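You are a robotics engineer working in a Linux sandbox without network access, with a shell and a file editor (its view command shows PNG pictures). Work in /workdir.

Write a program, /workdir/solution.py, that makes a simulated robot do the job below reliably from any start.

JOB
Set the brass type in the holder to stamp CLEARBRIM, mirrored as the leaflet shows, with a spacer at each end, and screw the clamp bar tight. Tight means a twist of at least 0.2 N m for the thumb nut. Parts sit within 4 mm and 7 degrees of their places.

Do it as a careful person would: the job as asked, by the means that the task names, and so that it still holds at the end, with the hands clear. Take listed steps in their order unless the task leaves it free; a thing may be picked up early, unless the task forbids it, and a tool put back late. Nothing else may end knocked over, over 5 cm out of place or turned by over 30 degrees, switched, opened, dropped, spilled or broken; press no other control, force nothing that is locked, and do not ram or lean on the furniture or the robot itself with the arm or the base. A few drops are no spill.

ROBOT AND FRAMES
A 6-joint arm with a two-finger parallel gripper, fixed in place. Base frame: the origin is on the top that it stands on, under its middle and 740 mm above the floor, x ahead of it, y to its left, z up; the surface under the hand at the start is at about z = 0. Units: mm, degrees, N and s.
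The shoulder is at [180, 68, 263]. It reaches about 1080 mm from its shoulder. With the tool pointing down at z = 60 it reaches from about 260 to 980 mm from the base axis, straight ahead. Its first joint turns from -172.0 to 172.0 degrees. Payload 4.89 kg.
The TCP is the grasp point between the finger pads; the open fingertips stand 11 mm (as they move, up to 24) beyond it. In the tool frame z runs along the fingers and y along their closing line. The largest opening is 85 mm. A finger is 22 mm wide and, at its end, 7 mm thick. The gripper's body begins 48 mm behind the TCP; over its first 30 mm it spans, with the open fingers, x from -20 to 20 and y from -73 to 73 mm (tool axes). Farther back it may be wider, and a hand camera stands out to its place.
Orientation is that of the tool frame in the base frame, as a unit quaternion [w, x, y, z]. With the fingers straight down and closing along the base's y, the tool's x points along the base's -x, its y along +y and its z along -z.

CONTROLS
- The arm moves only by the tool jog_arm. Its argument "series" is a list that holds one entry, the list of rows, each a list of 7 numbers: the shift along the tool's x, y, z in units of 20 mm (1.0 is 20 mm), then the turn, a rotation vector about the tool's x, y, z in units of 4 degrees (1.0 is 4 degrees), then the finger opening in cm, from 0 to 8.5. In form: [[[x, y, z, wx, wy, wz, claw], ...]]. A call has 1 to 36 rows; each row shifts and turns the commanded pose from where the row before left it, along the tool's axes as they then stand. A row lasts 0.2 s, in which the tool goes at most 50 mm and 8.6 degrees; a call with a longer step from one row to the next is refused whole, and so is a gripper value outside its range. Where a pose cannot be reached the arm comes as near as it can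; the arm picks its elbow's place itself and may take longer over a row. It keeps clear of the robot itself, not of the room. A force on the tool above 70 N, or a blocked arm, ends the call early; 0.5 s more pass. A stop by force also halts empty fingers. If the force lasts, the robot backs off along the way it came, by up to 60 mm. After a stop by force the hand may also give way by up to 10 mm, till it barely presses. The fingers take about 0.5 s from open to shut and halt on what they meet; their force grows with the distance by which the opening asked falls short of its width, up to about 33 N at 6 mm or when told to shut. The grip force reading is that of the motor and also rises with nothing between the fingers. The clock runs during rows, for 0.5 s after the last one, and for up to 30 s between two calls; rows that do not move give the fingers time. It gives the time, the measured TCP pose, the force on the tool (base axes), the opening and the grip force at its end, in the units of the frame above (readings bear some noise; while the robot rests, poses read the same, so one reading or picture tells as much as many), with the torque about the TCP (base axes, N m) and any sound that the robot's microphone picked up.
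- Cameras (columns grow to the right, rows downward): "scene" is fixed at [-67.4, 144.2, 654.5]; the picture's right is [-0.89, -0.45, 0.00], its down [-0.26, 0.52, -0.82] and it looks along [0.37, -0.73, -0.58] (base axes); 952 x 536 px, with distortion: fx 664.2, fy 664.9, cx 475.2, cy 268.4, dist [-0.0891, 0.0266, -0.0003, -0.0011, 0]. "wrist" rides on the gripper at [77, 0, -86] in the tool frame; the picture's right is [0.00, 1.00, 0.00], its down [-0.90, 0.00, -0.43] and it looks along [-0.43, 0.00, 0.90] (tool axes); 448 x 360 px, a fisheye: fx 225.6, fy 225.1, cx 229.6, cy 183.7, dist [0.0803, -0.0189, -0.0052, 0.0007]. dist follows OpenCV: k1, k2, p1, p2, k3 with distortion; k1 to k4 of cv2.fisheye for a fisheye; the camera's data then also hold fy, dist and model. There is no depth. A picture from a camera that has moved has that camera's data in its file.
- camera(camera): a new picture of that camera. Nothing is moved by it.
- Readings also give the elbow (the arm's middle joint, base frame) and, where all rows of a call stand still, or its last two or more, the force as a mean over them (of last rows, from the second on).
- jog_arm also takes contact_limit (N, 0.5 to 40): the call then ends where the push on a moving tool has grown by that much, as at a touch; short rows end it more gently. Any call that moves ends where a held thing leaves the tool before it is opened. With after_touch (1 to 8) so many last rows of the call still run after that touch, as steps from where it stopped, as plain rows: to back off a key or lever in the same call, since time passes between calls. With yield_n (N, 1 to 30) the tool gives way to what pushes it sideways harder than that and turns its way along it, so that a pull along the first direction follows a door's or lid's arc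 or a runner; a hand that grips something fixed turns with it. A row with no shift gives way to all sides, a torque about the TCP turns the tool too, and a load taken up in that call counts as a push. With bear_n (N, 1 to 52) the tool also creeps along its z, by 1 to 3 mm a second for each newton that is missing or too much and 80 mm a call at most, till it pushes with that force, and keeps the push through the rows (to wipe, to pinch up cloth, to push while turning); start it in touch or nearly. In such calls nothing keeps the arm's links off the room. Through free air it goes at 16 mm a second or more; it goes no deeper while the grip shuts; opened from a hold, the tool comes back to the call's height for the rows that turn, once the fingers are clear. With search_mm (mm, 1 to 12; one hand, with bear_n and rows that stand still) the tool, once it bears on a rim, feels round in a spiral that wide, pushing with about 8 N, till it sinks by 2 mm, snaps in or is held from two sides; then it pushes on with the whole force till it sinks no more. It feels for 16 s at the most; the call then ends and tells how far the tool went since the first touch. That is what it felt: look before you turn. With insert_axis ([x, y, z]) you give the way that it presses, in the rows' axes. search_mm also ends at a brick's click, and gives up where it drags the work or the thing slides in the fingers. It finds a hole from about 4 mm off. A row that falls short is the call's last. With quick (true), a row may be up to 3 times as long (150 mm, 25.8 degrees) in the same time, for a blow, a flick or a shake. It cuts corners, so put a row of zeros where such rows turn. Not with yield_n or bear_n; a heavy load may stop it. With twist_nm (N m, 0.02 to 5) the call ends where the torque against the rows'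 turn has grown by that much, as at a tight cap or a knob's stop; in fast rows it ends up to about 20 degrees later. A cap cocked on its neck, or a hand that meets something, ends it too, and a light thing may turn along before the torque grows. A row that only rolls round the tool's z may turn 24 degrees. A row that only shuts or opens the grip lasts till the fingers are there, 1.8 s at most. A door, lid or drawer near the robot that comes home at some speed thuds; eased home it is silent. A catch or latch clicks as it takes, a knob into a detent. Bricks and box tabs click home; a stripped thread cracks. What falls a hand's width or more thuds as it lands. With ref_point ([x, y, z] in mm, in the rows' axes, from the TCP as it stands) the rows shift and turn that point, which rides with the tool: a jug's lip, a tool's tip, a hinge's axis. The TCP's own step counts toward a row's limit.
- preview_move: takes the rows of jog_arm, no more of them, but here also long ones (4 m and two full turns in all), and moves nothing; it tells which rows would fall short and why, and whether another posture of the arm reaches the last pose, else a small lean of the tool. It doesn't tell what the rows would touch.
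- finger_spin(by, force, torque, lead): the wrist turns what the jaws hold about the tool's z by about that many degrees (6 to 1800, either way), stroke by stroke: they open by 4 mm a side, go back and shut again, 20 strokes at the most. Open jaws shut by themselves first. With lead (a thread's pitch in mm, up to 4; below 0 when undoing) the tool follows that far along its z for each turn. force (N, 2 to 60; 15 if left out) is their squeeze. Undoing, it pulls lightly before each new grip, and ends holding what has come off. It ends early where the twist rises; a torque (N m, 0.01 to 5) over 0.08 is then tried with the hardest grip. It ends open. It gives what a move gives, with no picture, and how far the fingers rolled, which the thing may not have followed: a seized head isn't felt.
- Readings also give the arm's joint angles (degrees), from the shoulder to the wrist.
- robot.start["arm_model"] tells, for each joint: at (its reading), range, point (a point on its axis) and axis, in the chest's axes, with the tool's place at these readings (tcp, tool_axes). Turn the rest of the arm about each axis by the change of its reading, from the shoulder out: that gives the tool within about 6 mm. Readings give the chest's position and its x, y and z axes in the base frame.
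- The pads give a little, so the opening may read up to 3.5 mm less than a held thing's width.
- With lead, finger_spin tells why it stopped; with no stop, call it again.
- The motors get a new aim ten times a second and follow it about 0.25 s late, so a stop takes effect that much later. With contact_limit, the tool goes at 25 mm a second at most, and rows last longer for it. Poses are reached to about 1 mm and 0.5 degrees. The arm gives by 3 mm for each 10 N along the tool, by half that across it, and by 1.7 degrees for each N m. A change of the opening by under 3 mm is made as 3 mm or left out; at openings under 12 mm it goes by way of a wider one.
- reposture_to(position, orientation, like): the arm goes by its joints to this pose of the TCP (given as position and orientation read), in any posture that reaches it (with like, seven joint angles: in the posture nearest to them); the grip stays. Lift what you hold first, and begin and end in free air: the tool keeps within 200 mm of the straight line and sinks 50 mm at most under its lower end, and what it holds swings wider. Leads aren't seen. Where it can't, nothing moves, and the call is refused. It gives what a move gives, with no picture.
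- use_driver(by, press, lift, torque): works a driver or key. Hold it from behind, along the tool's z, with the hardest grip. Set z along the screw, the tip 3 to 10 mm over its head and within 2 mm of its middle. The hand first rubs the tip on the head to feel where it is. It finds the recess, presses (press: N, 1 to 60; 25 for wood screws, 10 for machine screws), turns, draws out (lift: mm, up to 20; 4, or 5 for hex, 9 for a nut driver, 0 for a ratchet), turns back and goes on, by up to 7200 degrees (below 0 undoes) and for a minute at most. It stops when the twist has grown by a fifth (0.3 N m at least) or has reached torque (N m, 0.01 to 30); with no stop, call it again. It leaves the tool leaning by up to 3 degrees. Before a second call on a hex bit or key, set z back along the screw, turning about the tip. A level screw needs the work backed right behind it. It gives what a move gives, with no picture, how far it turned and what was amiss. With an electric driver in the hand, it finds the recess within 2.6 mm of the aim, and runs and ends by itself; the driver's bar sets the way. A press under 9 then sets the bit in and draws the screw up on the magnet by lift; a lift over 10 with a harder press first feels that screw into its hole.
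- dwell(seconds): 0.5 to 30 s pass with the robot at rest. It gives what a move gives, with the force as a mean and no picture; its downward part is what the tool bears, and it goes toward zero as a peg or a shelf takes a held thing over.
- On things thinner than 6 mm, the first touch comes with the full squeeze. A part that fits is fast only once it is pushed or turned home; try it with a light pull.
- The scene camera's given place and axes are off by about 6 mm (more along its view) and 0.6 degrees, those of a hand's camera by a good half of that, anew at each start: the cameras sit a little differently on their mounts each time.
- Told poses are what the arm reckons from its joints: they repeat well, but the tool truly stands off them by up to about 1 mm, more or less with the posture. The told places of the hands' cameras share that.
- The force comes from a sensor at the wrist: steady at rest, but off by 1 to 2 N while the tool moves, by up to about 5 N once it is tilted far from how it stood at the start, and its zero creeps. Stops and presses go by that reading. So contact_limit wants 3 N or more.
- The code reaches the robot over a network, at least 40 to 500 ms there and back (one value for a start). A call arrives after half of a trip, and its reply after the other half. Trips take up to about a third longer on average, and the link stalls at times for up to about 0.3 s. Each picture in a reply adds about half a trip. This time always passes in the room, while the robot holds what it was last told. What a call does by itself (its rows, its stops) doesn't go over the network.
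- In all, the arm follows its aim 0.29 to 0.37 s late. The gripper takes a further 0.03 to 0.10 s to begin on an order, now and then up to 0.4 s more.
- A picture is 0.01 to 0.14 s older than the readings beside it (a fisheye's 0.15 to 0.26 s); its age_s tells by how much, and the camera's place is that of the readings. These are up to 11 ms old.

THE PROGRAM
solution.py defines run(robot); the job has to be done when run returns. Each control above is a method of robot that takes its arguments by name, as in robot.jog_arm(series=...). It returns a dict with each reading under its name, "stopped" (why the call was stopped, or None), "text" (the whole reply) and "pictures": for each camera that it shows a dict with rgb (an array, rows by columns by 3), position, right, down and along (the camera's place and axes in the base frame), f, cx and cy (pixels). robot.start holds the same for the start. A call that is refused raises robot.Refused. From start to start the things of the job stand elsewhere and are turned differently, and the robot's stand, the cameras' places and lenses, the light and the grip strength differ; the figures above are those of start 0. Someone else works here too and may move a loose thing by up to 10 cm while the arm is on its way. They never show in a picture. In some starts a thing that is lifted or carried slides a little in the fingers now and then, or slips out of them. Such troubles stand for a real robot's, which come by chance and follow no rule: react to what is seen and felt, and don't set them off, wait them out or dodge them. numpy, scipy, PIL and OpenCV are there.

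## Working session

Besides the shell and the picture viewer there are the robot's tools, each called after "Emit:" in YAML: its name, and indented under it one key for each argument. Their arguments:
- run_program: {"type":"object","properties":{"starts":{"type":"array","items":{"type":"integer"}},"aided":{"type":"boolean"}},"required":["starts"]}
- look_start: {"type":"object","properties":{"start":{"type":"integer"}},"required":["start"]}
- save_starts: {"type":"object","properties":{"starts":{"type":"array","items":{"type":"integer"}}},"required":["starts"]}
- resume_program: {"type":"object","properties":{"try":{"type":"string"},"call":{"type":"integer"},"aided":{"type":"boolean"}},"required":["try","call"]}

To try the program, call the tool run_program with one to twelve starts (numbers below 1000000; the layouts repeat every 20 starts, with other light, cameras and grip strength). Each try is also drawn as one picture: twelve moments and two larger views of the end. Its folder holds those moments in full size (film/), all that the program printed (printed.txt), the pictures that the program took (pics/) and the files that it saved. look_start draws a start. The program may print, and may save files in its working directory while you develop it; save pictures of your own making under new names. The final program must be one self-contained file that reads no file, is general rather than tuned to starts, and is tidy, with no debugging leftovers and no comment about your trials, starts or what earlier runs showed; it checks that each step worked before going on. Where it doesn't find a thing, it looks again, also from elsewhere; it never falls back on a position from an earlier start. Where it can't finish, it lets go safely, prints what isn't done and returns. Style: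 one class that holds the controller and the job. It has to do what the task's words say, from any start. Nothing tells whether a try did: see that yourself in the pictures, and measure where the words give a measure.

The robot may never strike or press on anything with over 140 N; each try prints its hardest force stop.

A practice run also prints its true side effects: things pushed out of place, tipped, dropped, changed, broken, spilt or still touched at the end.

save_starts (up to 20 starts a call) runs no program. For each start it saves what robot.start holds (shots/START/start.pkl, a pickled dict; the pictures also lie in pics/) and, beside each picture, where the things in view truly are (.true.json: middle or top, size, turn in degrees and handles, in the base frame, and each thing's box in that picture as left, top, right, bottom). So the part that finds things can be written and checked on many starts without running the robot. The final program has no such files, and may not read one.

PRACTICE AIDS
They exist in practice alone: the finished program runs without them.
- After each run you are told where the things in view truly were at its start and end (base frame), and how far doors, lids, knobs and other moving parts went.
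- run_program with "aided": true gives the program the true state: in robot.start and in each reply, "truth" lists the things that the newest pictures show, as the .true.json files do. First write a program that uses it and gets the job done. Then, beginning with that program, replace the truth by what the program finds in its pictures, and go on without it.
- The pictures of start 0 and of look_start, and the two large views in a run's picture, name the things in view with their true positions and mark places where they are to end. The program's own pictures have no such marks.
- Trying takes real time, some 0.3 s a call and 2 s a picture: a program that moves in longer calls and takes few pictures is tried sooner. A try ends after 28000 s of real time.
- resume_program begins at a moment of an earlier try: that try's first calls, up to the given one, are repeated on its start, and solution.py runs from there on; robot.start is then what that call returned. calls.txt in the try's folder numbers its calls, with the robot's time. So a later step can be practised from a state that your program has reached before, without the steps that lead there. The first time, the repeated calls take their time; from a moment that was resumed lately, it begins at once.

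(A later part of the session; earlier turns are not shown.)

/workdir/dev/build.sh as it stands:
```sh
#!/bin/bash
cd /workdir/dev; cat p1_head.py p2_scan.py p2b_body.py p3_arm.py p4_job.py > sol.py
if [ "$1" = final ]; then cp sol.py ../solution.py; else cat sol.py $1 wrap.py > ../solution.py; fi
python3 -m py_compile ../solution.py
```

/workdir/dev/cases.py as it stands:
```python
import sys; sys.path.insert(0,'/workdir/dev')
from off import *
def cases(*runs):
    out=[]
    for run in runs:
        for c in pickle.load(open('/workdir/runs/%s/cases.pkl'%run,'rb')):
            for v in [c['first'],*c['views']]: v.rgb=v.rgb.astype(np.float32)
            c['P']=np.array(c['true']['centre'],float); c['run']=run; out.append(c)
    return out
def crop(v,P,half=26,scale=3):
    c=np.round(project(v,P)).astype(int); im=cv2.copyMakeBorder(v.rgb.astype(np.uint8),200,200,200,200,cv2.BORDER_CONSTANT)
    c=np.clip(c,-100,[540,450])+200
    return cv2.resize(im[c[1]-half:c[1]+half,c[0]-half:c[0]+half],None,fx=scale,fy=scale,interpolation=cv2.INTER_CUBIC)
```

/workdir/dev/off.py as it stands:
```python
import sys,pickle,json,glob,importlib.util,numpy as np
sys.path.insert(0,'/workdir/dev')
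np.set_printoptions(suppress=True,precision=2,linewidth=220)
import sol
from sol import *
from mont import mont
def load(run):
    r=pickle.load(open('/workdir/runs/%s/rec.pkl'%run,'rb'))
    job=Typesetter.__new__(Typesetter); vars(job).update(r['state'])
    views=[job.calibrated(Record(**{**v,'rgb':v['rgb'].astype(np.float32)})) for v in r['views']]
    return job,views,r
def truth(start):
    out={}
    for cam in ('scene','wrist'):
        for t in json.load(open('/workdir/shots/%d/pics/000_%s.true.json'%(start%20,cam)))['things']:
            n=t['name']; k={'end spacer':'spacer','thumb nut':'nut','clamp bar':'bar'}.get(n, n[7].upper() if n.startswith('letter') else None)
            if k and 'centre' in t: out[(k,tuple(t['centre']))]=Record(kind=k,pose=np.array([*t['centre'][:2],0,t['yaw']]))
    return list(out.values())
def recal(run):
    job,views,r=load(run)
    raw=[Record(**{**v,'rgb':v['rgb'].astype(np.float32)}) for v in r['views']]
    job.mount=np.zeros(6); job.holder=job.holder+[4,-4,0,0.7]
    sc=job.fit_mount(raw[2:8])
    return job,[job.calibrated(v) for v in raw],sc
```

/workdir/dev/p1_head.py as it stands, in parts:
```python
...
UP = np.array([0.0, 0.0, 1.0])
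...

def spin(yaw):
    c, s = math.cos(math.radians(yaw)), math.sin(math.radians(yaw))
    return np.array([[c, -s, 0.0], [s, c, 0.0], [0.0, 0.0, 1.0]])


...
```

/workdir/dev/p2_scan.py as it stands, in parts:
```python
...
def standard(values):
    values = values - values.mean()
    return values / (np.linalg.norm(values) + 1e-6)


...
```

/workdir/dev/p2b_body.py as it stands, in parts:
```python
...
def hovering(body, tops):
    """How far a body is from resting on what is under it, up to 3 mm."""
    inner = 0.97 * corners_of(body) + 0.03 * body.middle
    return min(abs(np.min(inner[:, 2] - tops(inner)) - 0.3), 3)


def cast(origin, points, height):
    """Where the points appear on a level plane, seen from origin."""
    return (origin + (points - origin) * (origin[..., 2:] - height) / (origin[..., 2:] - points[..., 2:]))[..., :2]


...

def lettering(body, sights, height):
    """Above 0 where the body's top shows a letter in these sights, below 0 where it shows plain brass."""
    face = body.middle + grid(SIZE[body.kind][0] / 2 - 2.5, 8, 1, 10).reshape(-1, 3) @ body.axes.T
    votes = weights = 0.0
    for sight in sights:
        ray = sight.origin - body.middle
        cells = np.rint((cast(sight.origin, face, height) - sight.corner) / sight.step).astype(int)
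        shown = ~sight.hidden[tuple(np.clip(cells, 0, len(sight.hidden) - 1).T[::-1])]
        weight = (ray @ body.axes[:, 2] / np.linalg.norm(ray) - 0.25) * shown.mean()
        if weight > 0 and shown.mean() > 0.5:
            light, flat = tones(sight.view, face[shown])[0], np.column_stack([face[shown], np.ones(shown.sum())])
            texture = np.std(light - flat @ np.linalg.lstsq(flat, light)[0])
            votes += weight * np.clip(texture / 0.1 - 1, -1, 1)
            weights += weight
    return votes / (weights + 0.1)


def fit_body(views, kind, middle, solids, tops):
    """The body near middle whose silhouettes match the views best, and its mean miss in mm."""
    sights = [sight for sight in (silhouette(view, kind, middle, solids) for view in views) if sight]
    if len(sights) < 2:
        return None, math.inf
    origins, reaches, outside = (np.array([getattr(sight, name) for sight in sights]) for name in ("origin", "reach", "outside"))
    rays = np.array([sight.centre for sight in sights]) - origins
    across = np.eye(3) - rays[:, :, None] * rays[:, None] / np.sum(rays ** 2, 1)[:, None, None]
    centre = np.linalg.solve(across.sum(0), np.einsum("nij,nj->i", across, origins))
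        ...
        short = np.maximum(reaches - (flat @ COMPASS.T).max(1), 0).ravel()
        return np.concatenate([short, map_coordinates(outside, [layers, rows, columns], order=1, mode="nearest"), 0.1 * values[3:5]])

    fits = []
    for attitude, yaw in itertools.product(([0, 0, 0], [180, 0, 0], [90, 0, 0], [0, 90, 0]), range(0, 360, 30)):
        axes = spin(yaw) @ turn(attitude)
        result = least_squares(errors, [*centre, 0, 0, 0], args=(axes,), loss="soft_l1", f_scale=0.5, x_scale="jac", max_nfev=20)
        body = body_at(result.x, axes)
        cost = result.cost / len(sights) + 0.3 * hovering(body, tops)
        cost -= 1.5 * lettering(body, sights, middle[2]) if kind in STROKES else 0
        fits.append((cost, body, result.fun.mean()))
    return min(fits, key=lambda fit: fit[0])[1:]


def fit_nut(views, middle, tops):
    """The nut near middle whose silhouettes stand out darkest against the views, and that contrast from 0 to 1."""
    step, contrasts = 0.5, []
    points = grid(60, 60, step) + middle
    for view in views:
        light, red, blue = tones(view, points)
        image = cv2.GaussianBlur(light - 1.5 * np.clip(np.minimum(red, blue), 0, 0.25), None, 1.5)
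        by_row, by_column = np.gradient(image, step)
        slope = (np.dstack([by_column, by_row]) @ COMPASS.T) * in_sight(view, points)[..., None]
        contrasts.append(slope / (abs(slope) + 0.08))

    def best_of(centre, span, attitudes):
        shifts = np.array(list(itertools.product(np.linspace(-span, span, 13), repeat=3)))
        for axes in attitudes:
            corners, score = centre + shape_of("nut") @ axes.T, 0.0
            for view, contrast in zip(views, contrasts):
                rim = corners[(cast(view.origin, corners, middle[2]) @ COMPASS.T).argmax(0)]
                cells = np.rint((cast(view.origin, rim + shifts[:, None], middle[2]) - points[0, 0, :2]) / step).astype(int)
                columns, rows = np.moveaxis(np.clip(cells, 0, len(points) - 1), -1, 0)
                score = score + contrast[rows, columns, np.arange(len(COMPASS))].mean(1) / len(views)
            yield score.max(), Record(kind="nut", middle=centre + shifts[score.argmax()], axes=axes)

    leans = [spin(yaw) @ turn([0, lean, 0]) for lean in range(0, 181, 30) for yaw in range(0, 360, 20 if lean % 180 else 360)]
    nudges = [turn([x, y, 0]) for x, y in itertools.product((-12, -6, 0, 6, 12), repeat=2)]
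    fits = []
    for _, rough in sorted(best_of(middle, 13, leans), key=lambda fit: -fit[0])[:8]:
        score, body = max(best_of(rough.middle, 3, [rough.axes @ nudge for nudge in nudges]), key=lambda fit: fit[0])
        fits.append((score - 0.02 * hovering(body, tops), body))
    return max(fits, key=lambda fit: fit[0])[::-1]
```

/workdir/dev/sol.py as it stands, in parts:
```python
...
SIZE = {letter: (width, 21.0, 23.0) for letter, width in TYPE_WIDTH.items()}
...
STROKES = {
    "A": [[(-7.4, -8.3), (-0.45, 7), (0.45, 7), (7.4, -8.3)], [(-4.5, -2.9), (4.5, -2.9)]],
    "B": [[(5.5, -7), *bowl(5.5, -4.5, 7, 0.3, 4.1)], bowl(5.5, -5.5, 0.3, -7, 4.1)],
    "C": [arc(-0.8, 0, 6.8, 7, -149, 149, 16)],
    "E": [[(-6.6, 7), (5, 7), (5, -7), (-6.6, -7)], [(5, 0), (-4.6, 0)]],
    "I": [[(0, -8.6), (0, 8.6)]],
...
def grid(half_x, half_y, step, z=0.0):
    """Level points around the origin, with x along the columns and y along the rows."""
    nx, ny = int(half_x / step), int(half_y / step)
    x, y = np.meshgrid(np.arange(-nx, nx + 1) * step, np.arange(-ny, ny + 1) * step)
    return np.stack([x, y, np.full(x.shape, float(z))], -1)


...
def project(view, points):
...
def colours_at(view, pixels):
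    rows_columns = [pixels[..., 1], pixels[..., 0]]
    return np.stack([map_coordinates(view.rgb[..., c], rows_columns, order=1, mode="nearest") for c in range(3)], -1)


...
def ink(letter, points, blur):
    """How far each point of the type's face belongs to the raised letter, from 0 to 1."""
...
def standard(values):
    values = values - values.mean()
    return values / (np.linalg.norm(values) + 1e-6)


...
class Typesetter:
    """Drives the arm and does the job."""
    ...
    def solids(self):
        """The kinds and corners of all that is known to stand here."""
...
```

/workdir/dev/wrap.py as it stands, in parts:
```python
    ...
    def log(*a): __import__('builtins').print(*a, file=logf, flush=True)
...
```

View /workdir/dev/z.png

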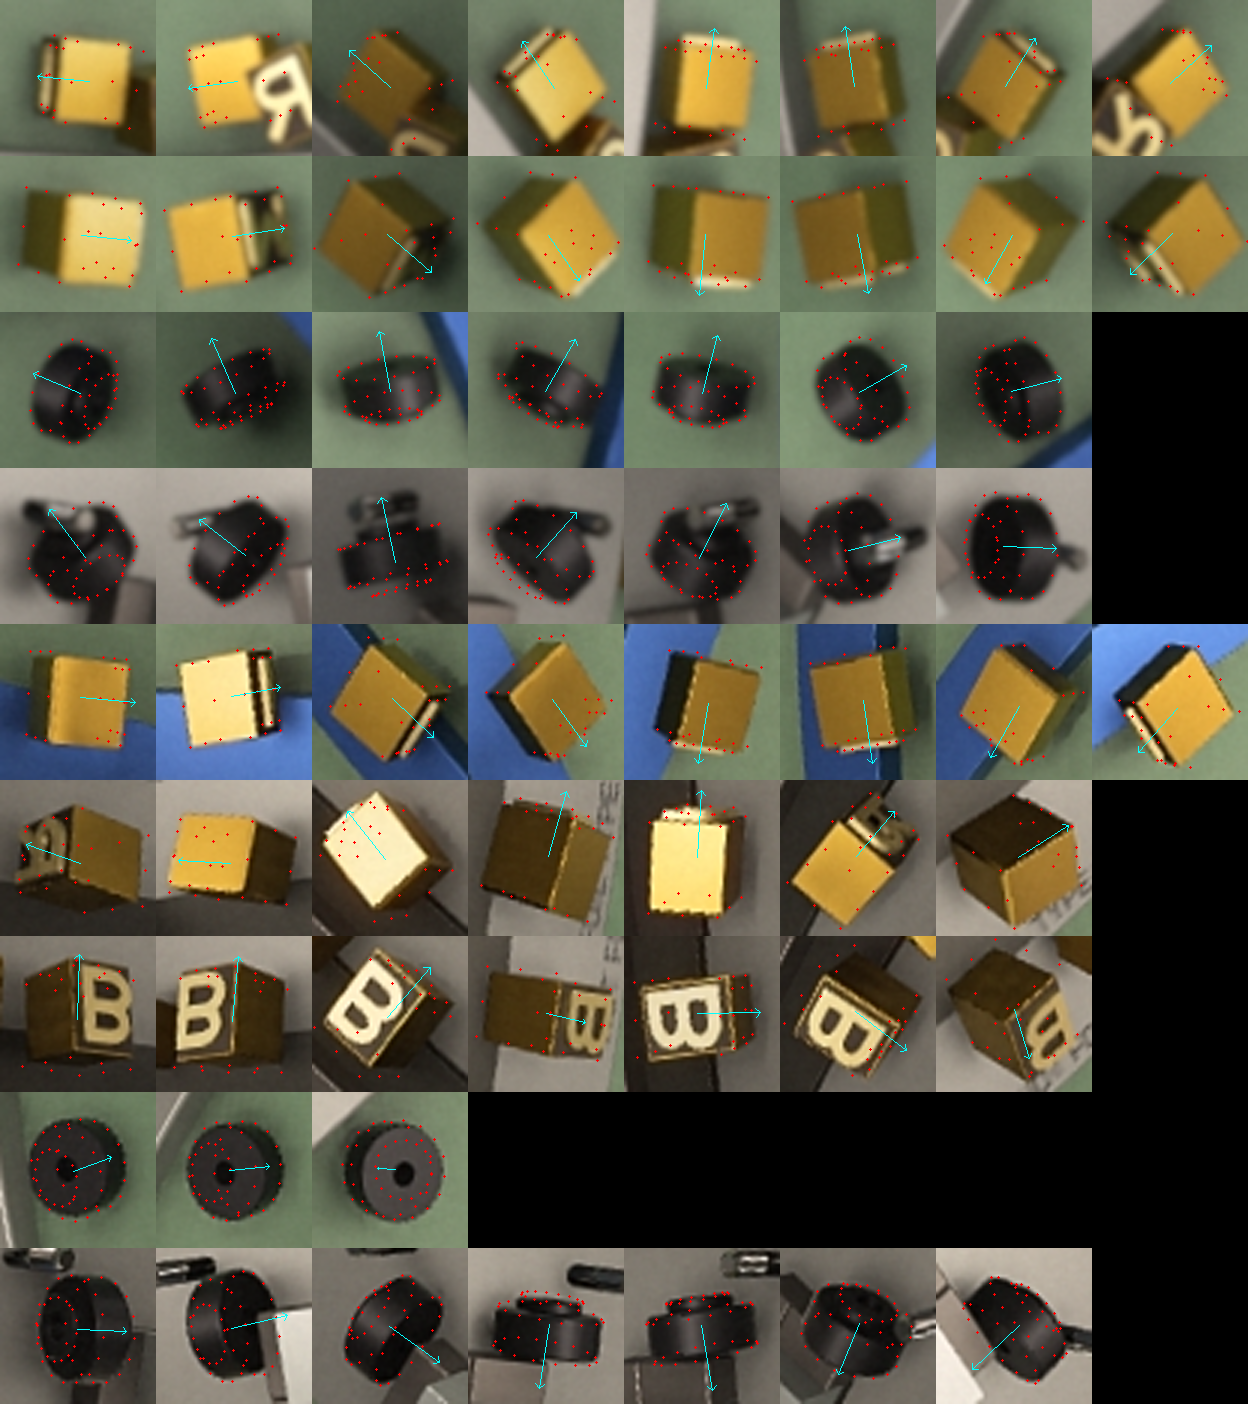

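```bash
cd /workdir/dev && cat mont.py; ls -la --time-style=full-iso z.png /workdir/*.png /workdir/pics | head
```

```text
import sys, pickle, cv2, numpy as np
def mont(ims, cols, scale=1.0, out='dev/z.png'):
    ims=[cv2.resize(i,None,fx=scale,fy=scale,interpolation=cv2.INTER_CUBIC if scale>=1 else cv2.INTER_AREA) if scale!=1 else i for i in ims]
    ims=[i if i.ndim==3 else cv2.cvtColor(i,cv2.COLOR_GRAY2RGB) for i in ims]
    h=max(i.shape[0] for i in ims); w=max(i.shape[1] for i in ims)
    ims=[cv2.copyMakeBorder(i,0,h-i.shape[0],0,w-i.shape[1],cv2.BORDER_CONSTANT) for i in ims]
    while len(ims)%cols: ims.append(ims[0]*0)
    cv2.imwrite(out,np.vstack([np.hstack(ims[i:i+cols]) for i in range(0,len(ims),cols)])[...,::-1])
-rw-r--r-- 1 agent agent 1768230 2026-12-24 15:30:59.201388704 +0000 z.png

/workdir/pics:
total 8
drwxr-xr-x 2 agent agent 4096 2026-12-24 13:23:23.005732535 +0000 .
drwxr-xr-x 8 agent agent 4096 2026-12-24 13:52:04.485655225 +0000 ..
ls: cannot access '/workdir/*.png': No such file or directory
```

```bash
cd /workdir/dev && sed -i "s#out='dev/z.png'#out='/workdir/dev/z.png'#" mont.py && cat > t12.py <<'E'
import sys,time; sys.path.insert(0,'/workdir/dev')
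from cases import *
import re
src=open('/workdir/dev/p2b_body.py').read()
src=src.replace("fits.append((cost, body, result.fun.mean()))","fits.append((cost, body, result.fun.mean())); ALL.append((cost,result.cost/len(sights),hovering(body,tops),lettering(body,sights,middle[2]),body))")
sol.ALL=[]; exec(src,vars(sol))
C=cases(*sys.argv[2:])
for i in eval(sys.argv[1]):
    c=C[i]
    if c['kind'] not in STROKES: continue
    job=Typesetter.__new__(Typesetter); job.holder=c['holder']; job.cards=c['cards']; job.things=c['things']; job.places=[]
    mid=np.array([*c['P'][:2]+[3,-3],job.holder[2]+18]); sol.ALL.clear(); t=time.time()
    sol.fit_body(c['views'],c['kind'],mid,job.solids(),job.tops)
    print(i,c['kind'],'true tilt',c['true']['tilt'],'%.1fs'%(time.time()-t)); seen=[]
    for cost,a,h,l,b in sorted(sol.ALL,key=lambda e:e[0]):
        if any(b.axes[:,2]@s>0.9 for s in seen): continue
        seen.append(b.axes[:,2]); print('    %.2f sil %.2f hov %.2f let %.2f'%(cost,a,h,l),b.axes[:,2])
        if len(seen)==3: break
E
python3 t12.py "range(20)" 022_start9 022_start0
```

```text
0 A true tilt 0 0.7s
    4.21 sil 5.16 hov 1.74 let 0.98 [-0.03  0.01  1.  ]
    5.53 sil 4.90 hov 2.11 let 0.00 [ 0.    0.01 -1.  ]
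    6.92 sil 6.10 hov 0.01 let -0.54 [-0.66  0.75 -0.02]
1 I true tilt 90 0.7s
    0.91 sil 1.72 hov 0.21 let 0.58 [-1.    0.04 -0.01]
    2.07 sil 1.97 hov 0.34 let 0.00 [1.   0.09 0.03]
    2.46 sil 2.37 hov 0.05 let -0.05 [ 0.02 -1.    0.01]
3 M true tilt 90 0.8s
    1.74 sil 2.95 hov 0.02 let 0.81 [ 1.    0.05 -0.03]
    2.86 sil 3.08 hov 0.10 let 0.17 [-1.   -0.02  0.  ]
    3.34 sil 3.02 hov 1.05 let 0.00 [ 0.01  0.02 -1.  ]
4 R true tilt 90 0.8s
    2.17 sil 3.27 hov 0.53 let 0.84 [ 0.34 -0.94 -0.01]
    2.91 sil 2.38 hov 1.79 let 0.00 [ 0.01  0.01 -1.  ]
    3.67 sil 2.38 hov 0.42 let -0.78 [-0.01 -0.02  1.  ]
5 B true tilt 15 0.7s
    3.37 sil 4.79 hov 0.15 let 0.97 [0.01 0.25 0.97]
    4.52 sil 4.38 hov 0.46 let 0.00 [-0.01 -0.2  -0.98]
    6.39 sil 6.98 hov 0.56 let 0.51 [ 0.08  1.   -0.05]
6 R true tilt 90 0.8s
    1.31 sil 2.24 hov 0.98 let 0.82 [ 0.83 -0.56  0.  ]
    2.45 sil 2.55 hov 0.89 let 0.25 [-0.82  0.57 -0.02]
    2.49 sil 2.17 hov 1.06 let 0.00 [ 0.01 -0.02 -1.  ]
10 A true tilt 180 0.7s
    11.24 sil 9.50 hov 1.63 let -0.83 [-0.    0.01  1.  ]
    13.39 sil 13.19 hov 0.68 let 0.00 [-0.   -0.05 -1.  ]
    13.47 sil 12.64 hov 1.24 let -0.30 [0.91 0.38 0.14]
11 I true tilt 90 0.8s
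    4.93 sil 6.06 hov 0.47 let 0.85 [-0.07  1.    0.01]
    5.66 sil 6.58 hov 0.01 let 0.62 [ 0.07 -0.99  0.07]
    6.59 sil 7.26 hov 2.38 let 0.92 [0.97 0.04 0.24]
13 M true tilt 0 0.5s
    2.47 sil 3.43 hov 1.58 let 0.96 [ 0.04 -0.02  1.  ]
    3.64 sil 3.58 hov 1.94 let 0.35 [-0.02 -1.    0.  ]
    4.26 sil 3.36 hov 3.00 let 0.00 [-0.01 -0.01 -1.  ]
14 R true tilt 90 0.7s
    8.14 sil 9.16 hov 0.95 let 0.87 [-0.17 -0.98  0.04]
    9.08 sil 9.30 hov 1.38 let 0.43 [0.19 0.98 0.01]
    9.09 sil 9.03 hov 0.22 let 0.00 [ 0.27 -0.07 -0.96]
15 B true tilt 18 0.7s
    5.10 sil 5.37 hov 1.48 let 0.48 [-0.96  0.02 -0.28]
    6.49 sil 7.87 hov 0.27 let 0.97 [-0.34  0.    0.94]
    8.00 sil 7.36 hov 0.03 let -0.42 [ 0.93 -0.01  0.36]
16 R true tilt 90 0.7s
    1.06 sil 2.04 hov 0.56 let 0.77 [-0.29 -0.96  0.01]
    2.28 sil 1.87 hov 1.37 let 0.00 [ 0.01  0.01 -1.  ]
    3.23 sil 2.63 hov 0.93 let -0.21 [ 0.23  0.97 -0.  ]
```

```bash
cd /workdir/dev && python3 - <<'E'
s=open('p2b_body.py').read()
a=s.index('def lettering'); b=s.index('def fit_body')
s=s[:a]+'''def lettering(body, sights, height):
    """Near 1 where the body's top shows its letter in these sights, below 0 where it shows none."""
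    face = grid(SIZE[body.kind][0] / 2 - 1.5, 8.5, 1).reshape(-1, 3)
    letters = np.array([standard(ink(body.kind, side * face, 0.7)) for side in (1, -1)])
    points = body.middle + (face + grid(3, 3, 1, 11).reshape(-1, 1, 3)) @ body.axes.T
    votes = weights = 0.0
    for sight in sights:
        ray = sight.origin - body.middle
        cells = np.rint((cast(sight.origin, points[len(points) // 2], height) - sight.corner) / sight.step).astype(int)
        shown = 1 - sight.hidden[tuple(np.clip(cells, 0, len(sight.hidden) - 1).T[::-1])].mean()
        weight = (ray @ body.axes[:, 2] / np.linalg.norm(ray) - 0.2) * shown
        if weight > 0 and shown > 0.6:
            light = np.log(colours_at(sight.view, project(sight.view, points)).mean(-1) + 8)
            light -= light.mean(1, keepdims=True)
            match = light @ letters.T / np.sqrt(np.sum(light ** 2 + 0.01, 1, keepdims=True))
            votes += weight * np.clip((match.max() - 0.5) / 0.3, -1, 1)
            weights += weight
    return votes / (weights + 0.1)


'''+s[b:]
s=s.replace('''        cost = result.cost / len(sights) + 0.3 * hovering(body, tops)
        cost -= 1.5 * lettering(body, sights, middle[2]) if kind in STROKES else 0
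''','''        cost = math.log(result.cost) + 0.05 * hovering(body, tops)
        cost -= lettering(body, sights, middle[2]) if kind in STROKES else 0
''')
open('p2b_body.py','w').write(s)
E
./build.sh; python3 t12.py "range(20)" 022_start9 022_start0
```

```text
0 A true tilt 0 1.3s
    2.83 sil 5.16 hov 1.74 let 0.98 [-0.03  0.01  1.  ]
    3.77 sil 4.90 hov 2.11 let 0.00 [ 0.    0.01 -1.  ]
    4.75 sil 5.83 hov 2.73 let -0.77 [-0.7   0.69 -0.17]
1 I true tilt 90 0.9s
    2.00 sil 1.78 hov 0.29 let 0.67 [-1.   -0.07  0.04]
    2.77 sil 1.97 hov 0.34 let 0.00 [1.   0.09 0.03]
    3.76 sil 2.31 hov 0.25 let -0.83 [-0.07  0.99 -0.09]
3 M true tilt 90 1.5s
    3.09 sil 2.95 hov 0.02 let 0.07 [ 1.    0.05 -0.03]
    3.24 sil 3.02 hov 1.05 let 0.00 [ 0.01  0.02 -1.  ]
    3.81 sil 3.45 hov 0.04 let -0.49 [ 0.05 -1.   -0.03]
4 R true tilt 90 1.3s
    3.03 sil 2.38 hov 1.79 let 0.00 [ 0.01  0.01 -1.  ]
    3.73 sil 2.38 hov 0.42 let -0.77 [-0.01 -0.02  1.  ]
    3.75 sil 3.27 hov 0.53 let -0.45 [ 0.34 -0.94 -0.01]
5 B true tilt 15 1.1s
    2.54 sil 4.79 hov 0.15 let 0.98 [0.01 0.25 0.97]
    3.45 sil 4.38 hov 0.46 let 0.00 [-0.01 -0.2  -0.98]
    4.53 sil 6.38 hov 0.74 let -0.69 [ 0.05  0.97 -0.22]
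6 R true tilt 90 1.2s
    2.91 sil 2.16 hov 1.11 let 0.00 [ 0.   -0.01 -1.  ]
    3.26 sil 2.30 hov 0.89 let -0.30 [ 0.84 -0.54  0.01]
    3.58 sil 2.13 hov 1.01 let -0.69 [-0.01  0.02  1.  ]
10 A true tilt 180 1.2s
    4.56 sil 13.19 hov 0.68 let 0.00 [-0.   -0.05 -1.  ]
    4.94 sil 9.86 hov 1.99 let -0.61 [-0.01  0.03  1.  ]
    5.17 sil 14.34 hov 1.21 let -0.50 [ 0.38 -0.88 -0.3 ]
11 I true tilt 90 0.9s
    3.10 sil 6.15 hov 0.65 let 0.83 [ 0.    1.   -0.01]
    4.39 sil 7.26 hov 2.38 let -0.21 [0.97 0.04 0.24]
    4.55 sil 6.29 hov 2.70 let -0.50 [-0.97 -0.04 -0.22]
13 M true tilt 0 0.9s
    1.74 sil 3.43 hov 1.58 let 0.96 [ 0.04 -0.02  1.  ]
    2.75 sil 3.36 hov 3.00 let 0.00 [-0.01 -0.01 -1.  ]
    3.11 sil 5.12 hov 1.78 let 0.00 [-1.    0.02  0.05]
14 R true tilt 90 1.2s
    4.09 sil 9.15 hov 1.00 let 0.12 [-0.17 -0.98  0.04]
    4.16 sil 9.03 hov 0.22 let 0.00 [ 0.27 -0.07 -0.96]
    4.81 sil 9.38 hov 0.99 let -0.57 [-0.24  0.08  0.97]
15 B true tilt 18 1.2s
    3.06 sil 7.87 hov 0.27 let 0.96 [-0.34  0.    0.94]
    4.05 sil 5.17 hov 0.70 let -0.43 [-0.94  0.02 -0.34]
    4.10 sil 8.08 hov 1.22 let 0.00 [ 0.27  0.08 -0.96]
16 R true tilt 90 1.1s
    2.33 sil 1.99 hov 0.82 let 0.19 [-0.29 -0.96  0.  ]
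    2.49 sil 1.87 hov 1.37 let 0.00 [ 0.01  0.01 -1.  ]
    3.23 sil 1.85 hov 0.65 let -0.79 [-0.01 -0.01  1.  ]
```

```bash
cd /workdir/dev && python3 - <<'E'
s=open('p2b_body.py').read()
a=s.index('def lettering'); b=s.index('def fit_body')
s=s[:a]+'''def lettering(body, sights, height):
    """Near 1 where the body's top shows its letter in these sights, below 0 where it shows plain brass.

    Seen at a slant, the letter cannot be read, but it still makes the face uneven.
    """
    face = grid(SIZE[body.kind][0] / 2 - 2.5, 8, 1).reshape(-1, 3)
    letters = np.array([standard(ink(body.kind, side * face, 0.7)) for side in (1, -1)])
    ramps = face + UP
    points = body.middle + (face + grid(3, 3, 1, 10.5).reshape(-1, 1, 3)) @ body.axes.T
    centred, votes, weights = len(points) // 2, 0.0, 0.1
    for sight in sights:
        facing = standard_ray(sight.origin - body.middle) @ body.axes[:, 2]
        cells = np.rint((cast(sight.origin, points[centred], height) - sight.corner) / sight.step).astype(int)
        shown = 1 - sight.hidden[tuple(np.clip(cells, 0, len(sight.hidden) - 1).T[::-1])].mean()
        if facing > 0.25 and shown > 0.6:
            light = np.log(colours_at(sight.view, project(sight.view, points)).mean(-1) + 8)
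            light -= light @ ramps @ np.linalg.pinv(ramps)
            legible = np.max(light @ letters.T / np.sqrt(np.sum(light ** 2 + 0.01, 1, keepdims=True)))
            vote = np.clip((legible - 0.5) / 0.25, -1, 1) if facing > 0.62 else np.clip(light[centred].std() / 0.1 - 1, -0.7, 0.7)
            votes += (facing - 0.25) * vote
            weights += facing - 0.25
    return votes / weights


'''.replace('standard_ray','unit')+s[b:]
open('p2b_body.py','w').write(s)
s=open('p1_head.py').read()
s=s.replace('''def spin(yaw):''','''def unit(vector):
    return vector / (np.linalg.norm(vector) + 1e-9)


def spin(yaw):''')
open('p1_head.py','w').write(s)
s=open('p2_scan.py').read()
s=s.replace('''    values = values - values.mean()
    return values / (np.linalg.norm(values) + 1e-6)''','''    return unit(values - values.mean())''')
open('p2_scan.py','w').write(s)
E
./build.sh; python3 t12.py "range(20)" 022_start9 022_start0
```

```text
0 A true tilt 0 2.5s
    2.83 sil 5.16 hov 1.74 let 0.98 [-0.03  0.01  1.  ]
    3.77 sil 4.90 hov 2.11 let 0.00 [ 0.    0.01 -1.  ]
    4.05 sil 6.33 hov 1.88 let -0.03 [ 0.73 -0.68 -0.01]
1 I true tilt 90 1.8s
    2.14 sil 1.72 hov 0.21 let 0.49 [-1.    0.04 -0.01]
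    2.77 sil 1.97 hov 0.34 let 0.00 [1.   0.09 0.03]
    3.19 sil 2.41 hov 1.02 let -0.18 [0.   0.99 0.1 ]
3 M true tilt 90 2.9s
    2.60 sil 2.95 hov 0.02 let 0.57 [ 1.    0.05 -0.03]
    3.24 sil 3.02 hov 1.05 let 0.00 [ 0.01  0.02 -1.  ]
    3.30 sil 3.08 hov 0.10 let -0.09 [-1.   -0.02  0.  ]
4 R true tilt 90 2.2s
    2.70 sil 3.27 hov 0.53 let 0.59 [ 0.34 -0.94 -0.01]
    3.03 sil 2.38 hov 1.79 let 0.00 [ 0.01  0.01 -1.  ]
    3.59 sil 3.76 hov 0.11 let -0.18 [-0.25  0.97 -0.01]
5 B true tilt 15 2.1s
    2.54 sil 4.79 hov 0.15 let 0.97 [0.01 0.25 0.97]
    3.44 sil 6.98 hov 0.56 let 0.48 [ 0.08  1.   -0.05]
    3.45 sil 4.38 hov 0.46 let 0.00 [-0.01 -0.2  -0.98]
6 R true tilt 90 2.1s
    2.36 sil 2.24 hov 0.98 let 0.57 [ 0.83 -0.56  0.  ]
    2.91 sil 2.16 hov 1.11 let 0.00 [ 0.   -0.01 -1.  ]
    3.16 sil 2.55 hov 0.89 let -0.10 [-0.82  0.57 -0.02]
10 A true tilt 180 1.3s
    4.56 sil 13.19 hov 0.68 let 0.00 [-0.   -0.05 -1.  ]
    4.69 sil 23.94 hov 3.00 let 0.59 [ 0.47  0.88 -0.01]
    4.77 sil 24.88 hov 3.00 let 0.54 [-0.93  0.36 -0.  ]
11 I true tilt 90 1.5s
    3.31 sil 6.06 hov 0.47 let 0.59 [-0.07  1.    0.01]
    3.39 sil 6.58 hov 0.01 let 0.58 [ 0.07 -0.99  0.07]
    3.44 sil 7.40 hov 2.45 let 0.76 [0.99 0.06 0.15]
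13 M true tilt 0 1.0s
    1.74 sil 3.43 hov 1.58 let 0.96 [ 0.04 -0.02  1.  ]
    2.74 sil 3.58 hov 1.94 let 0.02 [-0.02 -1.    0.  ]
    2.75 sil 3.36 hov 3.00 let 0.00 [-0.01 -0.01 -1.  ]
14 R true tilt 90 1.4s
    3.60 sil 9.16 hov 0.95 let 0.61 [-0.17 -0.98  0.04]
    3.91 sil 12.10 hov 1.09 let 0.58 [-0.01  1.    0.02]
    4.05 sil 11.61 hov 3.00 let 0.50 [-0.96  0.2  -0.2 ]
15 B true tilt 18 1.7s
    3.07 sil 7.87 hov 0.27 let 0.95 [-0.34  0.    0.94]
    3.37 sil 5.37 hov 1.48 let 0.33 [-0.96  0.02 -0.28]
    4.10 sil 8.08 hov 1.22 let 0.00 [ 0.27  0.08 -0.96]
16 R true tilt 90 1.3s
    1.99 sil 1.99 hov 0.82 let 0.53 [-0.29 -0.96  0.  ]
    2.49 sil 1.87 hov 1.37 let 0.00 [ 0.01  0.01 -1.  ]
    3.30 sil 2.63 hov 0.93 let -0.50 [ 0.23  0.97 -0.  ]
```

```bash
cd /workdir/dev && cat > t13.py <<'E'
import sys,time; sys.path.insert(0,'/workdir/dev')
from cases import *
src=open('/workdir/dev/p2b_body.py').read()
src=src.replace("    return max(fits, key=lambda fit: fit[0])[::-1]","    ALL.extend(fits)\n    return max(fits, key=lambda fit: fit[0])[::-1]")
sol.ALL=[]; exec(src,vars(sol))
C=cases(*sys.argv[2:])
for i in eval(sys.argv[1]):
    if i>=len(C): break
    c=C[i]
    if c['kind']!='nut': continue
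    job=Typesetter.__new__(Typesetter); job.holder=c['holder']; job.cards=c['cards']; job.things=c['things']; job.places=[]
    mid=np.array([*c['P'][:2]+[3,-3],job.holder[2]+18]); sol.ALL.clear(); t=time.time()
    sol.fit_nut(c['views'],mid,job.tops)
    print(i,c['kind'],'true tilt',c['true']['tilt'],c['P'],'%.1fs'%(time.time()-t)); seen=[]
    for s,b in sorted(sol.ALL,key=lambda e:-e[0])[:6]:
        print('    %.3f hov %.2f'%(s,hovering(b,job.tops)),b.axes[:,2],b.middle-c['P'])
E
python3 t13.py "range(20)" 022_start9 022_start0
```

```text
7 nut true tilt 90 [419.  -2.  12.] 9.6s
    0.670 hov 1.72 [-0.9   0.44  0.  ] [ 0.33 -0.33 -0.4 ]
    0.652 hov 1.88 [-0.88  0.47  0.  ] [ 0.33 -0.33 -0.57]
    0.651 hov 1.72 [ 0.9  -0.44  0.  ] [-2.33  0.83 -0.4 ]
    0.641 hov 1.72 [ 0.88 -0.47  0.  ] [-2.33  1.33 -0.4 ]
    0.580 hov 3.00 [-0.85  0.42 -0.31] [ 1.5  -0.83 -0.4 ]
    0.575 hov 2.67 [-0.85  0.42  0.31] [-0.83 -0.17 -1.07]
8 nut true tilt 90 [ 429. -173.   26.] 7.8s
    0.631 hov 2.42 [-0.77  0.64  0.  ] [ 2.5 -2.5 -0.4]
    0.621 hov 2.42 [-0.67  0.74  0.  ] [ 2.5 -2.5 -0.4]
    0.618 hov 3.00 [ 0.69 -0.72  0.  ] [0.33 0.17 0.1 ]
    0.553 hov 3.00 [-0.74  0.35  0.58] [ 1.33 -0.83 -2.4 ]
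    0.549 hov 3.00 [ 0.79 -0.53  0.31] [ 1.33 -1.33 -2.07]
    0.546 hov 3.00 [ 0.73 -0.47 -0.5 ] [-1.83  0.83  0.1 ]
17 nut true tilt 0 [ 167. -721.    7.] 3.8s
    0.788 hov 0.03 [-0.21 -0.1  -0.97] [ 0.83 -0.33  2.53]
    0.761 hov 0.93 [ 0.25  0.2  -0.95] [-0.83 -1.33  2.53]
    0.760 hov 0.93 [ 0.32 -0.01 -0.95] [-0.83 -0.83  2.53]
    0.751 hov 1.83 [0.1  0.   0.99] [ 0.33 -0.83 -1.3 ]
    0.750 hov 1.30 [ 0.3  -0.21 -0.93] [-0.83 -0.33  2.53]
    0.725 hov 2.61 [-0.24  0.21  0.95] [ 0.33 -0.83 -0.8 ]
18 nut true tilt 90 [ 231. -715.   26.] 7.6s
    0.733 hov 1.84 [-0.07  0.99 -0.1 ] [ 0.33 -0.83  0.37]
    0.726 hov 2.00 [-0.04  0.99 -0.1 ] [ 0.17 -0.83  0.2 ]
    0.666 hov 3.00 [ 0.07 -1.    0.  ] [-0.17  2.33  0.2 ]
    0.662 hov 3.00 [ 0.03 -1.    0.  ] [-0.17  2.33  0.2 ]
    0.589 hov 3.00 [ 0.04 -0.95  0.3 ] [ 0.33  1.33 -1.3 ]
    0.568 hov 3.00 [-0.06  0.95  0.31] [-0.17  0.33 -0.97]
```

```bash
cd /workdir/dev && mkdir -p bak1 && cp p*.py wrap.py bak1/ && grep -h "^> grasp \[<bar" ../runs/0{18,19,20}_*/log.txt | cut -c1-70 | head -20; grep -h "^< grasp" -B3 ../runs/020_start9/log.txt | grep -i "gap" | head -0; grep -h "^> grasp \[<spacer" -A4 ../runs/0{18,20}_*/log.txt | grep "gap" | awk '{for(i=1;i<=NF;i++) if($i=="gap") printf "%s ", $(i+1)} END{print ""}'; grep -h "^> grasp \[<\(spacer\|nut\)" ../runs/0{18,20}_*/log.txt | cut -c10-70 | awk '{printf "%s %s; ", $1, $0 ~ /\]/ ? substr($0, index($0,"]")+2,4) : ""} END{print ""}'
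```

```text
> grasp [<bar [  53.27 -658.62    0.4    81.89] 0.94> <bar [  53.27 -6
> grasp [<bar [534.79 -37.75   0.4  170.86] 0.87> <bar [534.79 -37.75 
> grasp [<bar [ 389.04 -375.73    0.6   142.12] 0.99> <bar [ 389.04 -3
> grasp [<bar [596.5   73.88   0.4   17.06] 1.00> <bar [596.5   73.88 
> grasp [<bar [  87.96 -556.36    0.3   107.63] 0.88> <bar [  87.96 -5
> grasp [<bar [ 120.79 -510.29    0.3   269.43] 0.88> <bar [ 120.79 -5
> grasp [<bar [435.97  33.08   0.8  172.36] 0.96> <bar [435.97  33.08 
28.1 28.1 28.1 28.1 21.1 28.5 28.5 21.1 28.1 28.1 21.1 28.1 28.1 21.1 27.6 27.6 21.1 28.0 28.0 21.1 28.4 28.4 21.1 28.0 28.0 21.2 28.0 28.0 21.2 28.5 28.5 21.2 28.0 28.0 21.2 28.0 28.0 21.1 28.4 28.4 21.1 28.0 28.0 21.1 28.0 28.0 21.1 28.0 28.0 21.1 28.0 28.0 21.1 28.0 28.0 21.1 28.0 28.0 21.1 28.4 28.4 21.5 28.1 28.1 21.2 23.7 23.7 28.0 28.0 27.5 27.5 28.1 28.1 27.9 27.9 27.9 27.9 28.5 28.5 28.3 28.3 28.3 28.3 
<spacer 1.00; <spacer 1.00; <spacer 1.00; <spacer 1.00; <spacer 1.00; <nut 0.81; <nut 0.81; <nut 0.78; <nut 0.78; <nut 0.78; <nut 0.80; <nut 0.74; <spacer 1.00; <spacer 1.00; <spacer 0.94; <nut 0.84; <nut 0.80; <nut 0.78; <nut 0.76; <nut 0.78; <nut 0.75; <nut 0.76; <spacer 1.00; <spacer 1.00; <spacer 1.00; <spacer 1.00; <nut 0.75; <nut 0.71; <nut 0.73; <nut 0.76; <nut 0.71; <nut 0.76; <spacer 0.94; <spacer 1.00; <spacer 1.00; <spacer 1.00; <spacer 1.00; <spacer 1.00; <spacer 1.00; <spacer 1.00; <spacer 1.00; <spacer 1.00; <spacer 1.00; <spacer 1.00; <spacer 1.00; <nut 0.69; <nut 0.74; <nut 0.74; <nut 0.74; <spacer 0.92; <spacer 1.00; <spacer 1.00; <spacer 1.00; <spacer 1.00; <spacer 1.00; <nut 0.67; <nut 0.63; grep: ../runs/019_*/log.txt: No such file or directory
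```

```bash
cd /workdir/dev && python3 - <<'E'
import glob,re,collections
D=collections.defaultdict(list)
for f in glob.glob('../runs/0[12][089]_*/log.txt'):
    L=open(f).read().split('\n')
    for i,l in enumerate(L):
        if l.startswith('> grasp [<'):
            k=l[10:].split()[0]
            for j in range(i+1,min(i+25,len(L))):
                if ' view ' in L[j]:
                    m=re.search(r'gap ([\d.]+)',L[j-1])
                    if m: D[k].append(float(m.group(1)))
                    break
for k,v in D.items(): print(k,len(v),min(v),max(v))
E
```

```text
spacer 30 16.0 21.5
C 11 21.1 21.3
L 14 21.1 21.3
E 10 21.1 21.3
A 9 21.1 21.3
R 16 21.1 21.3
B 9 21.1 21.6
I 7 21.1 21.3
M 7 21.1 21.3
bar 7 25.9 26.1
nut 26 23.9 26.0
```

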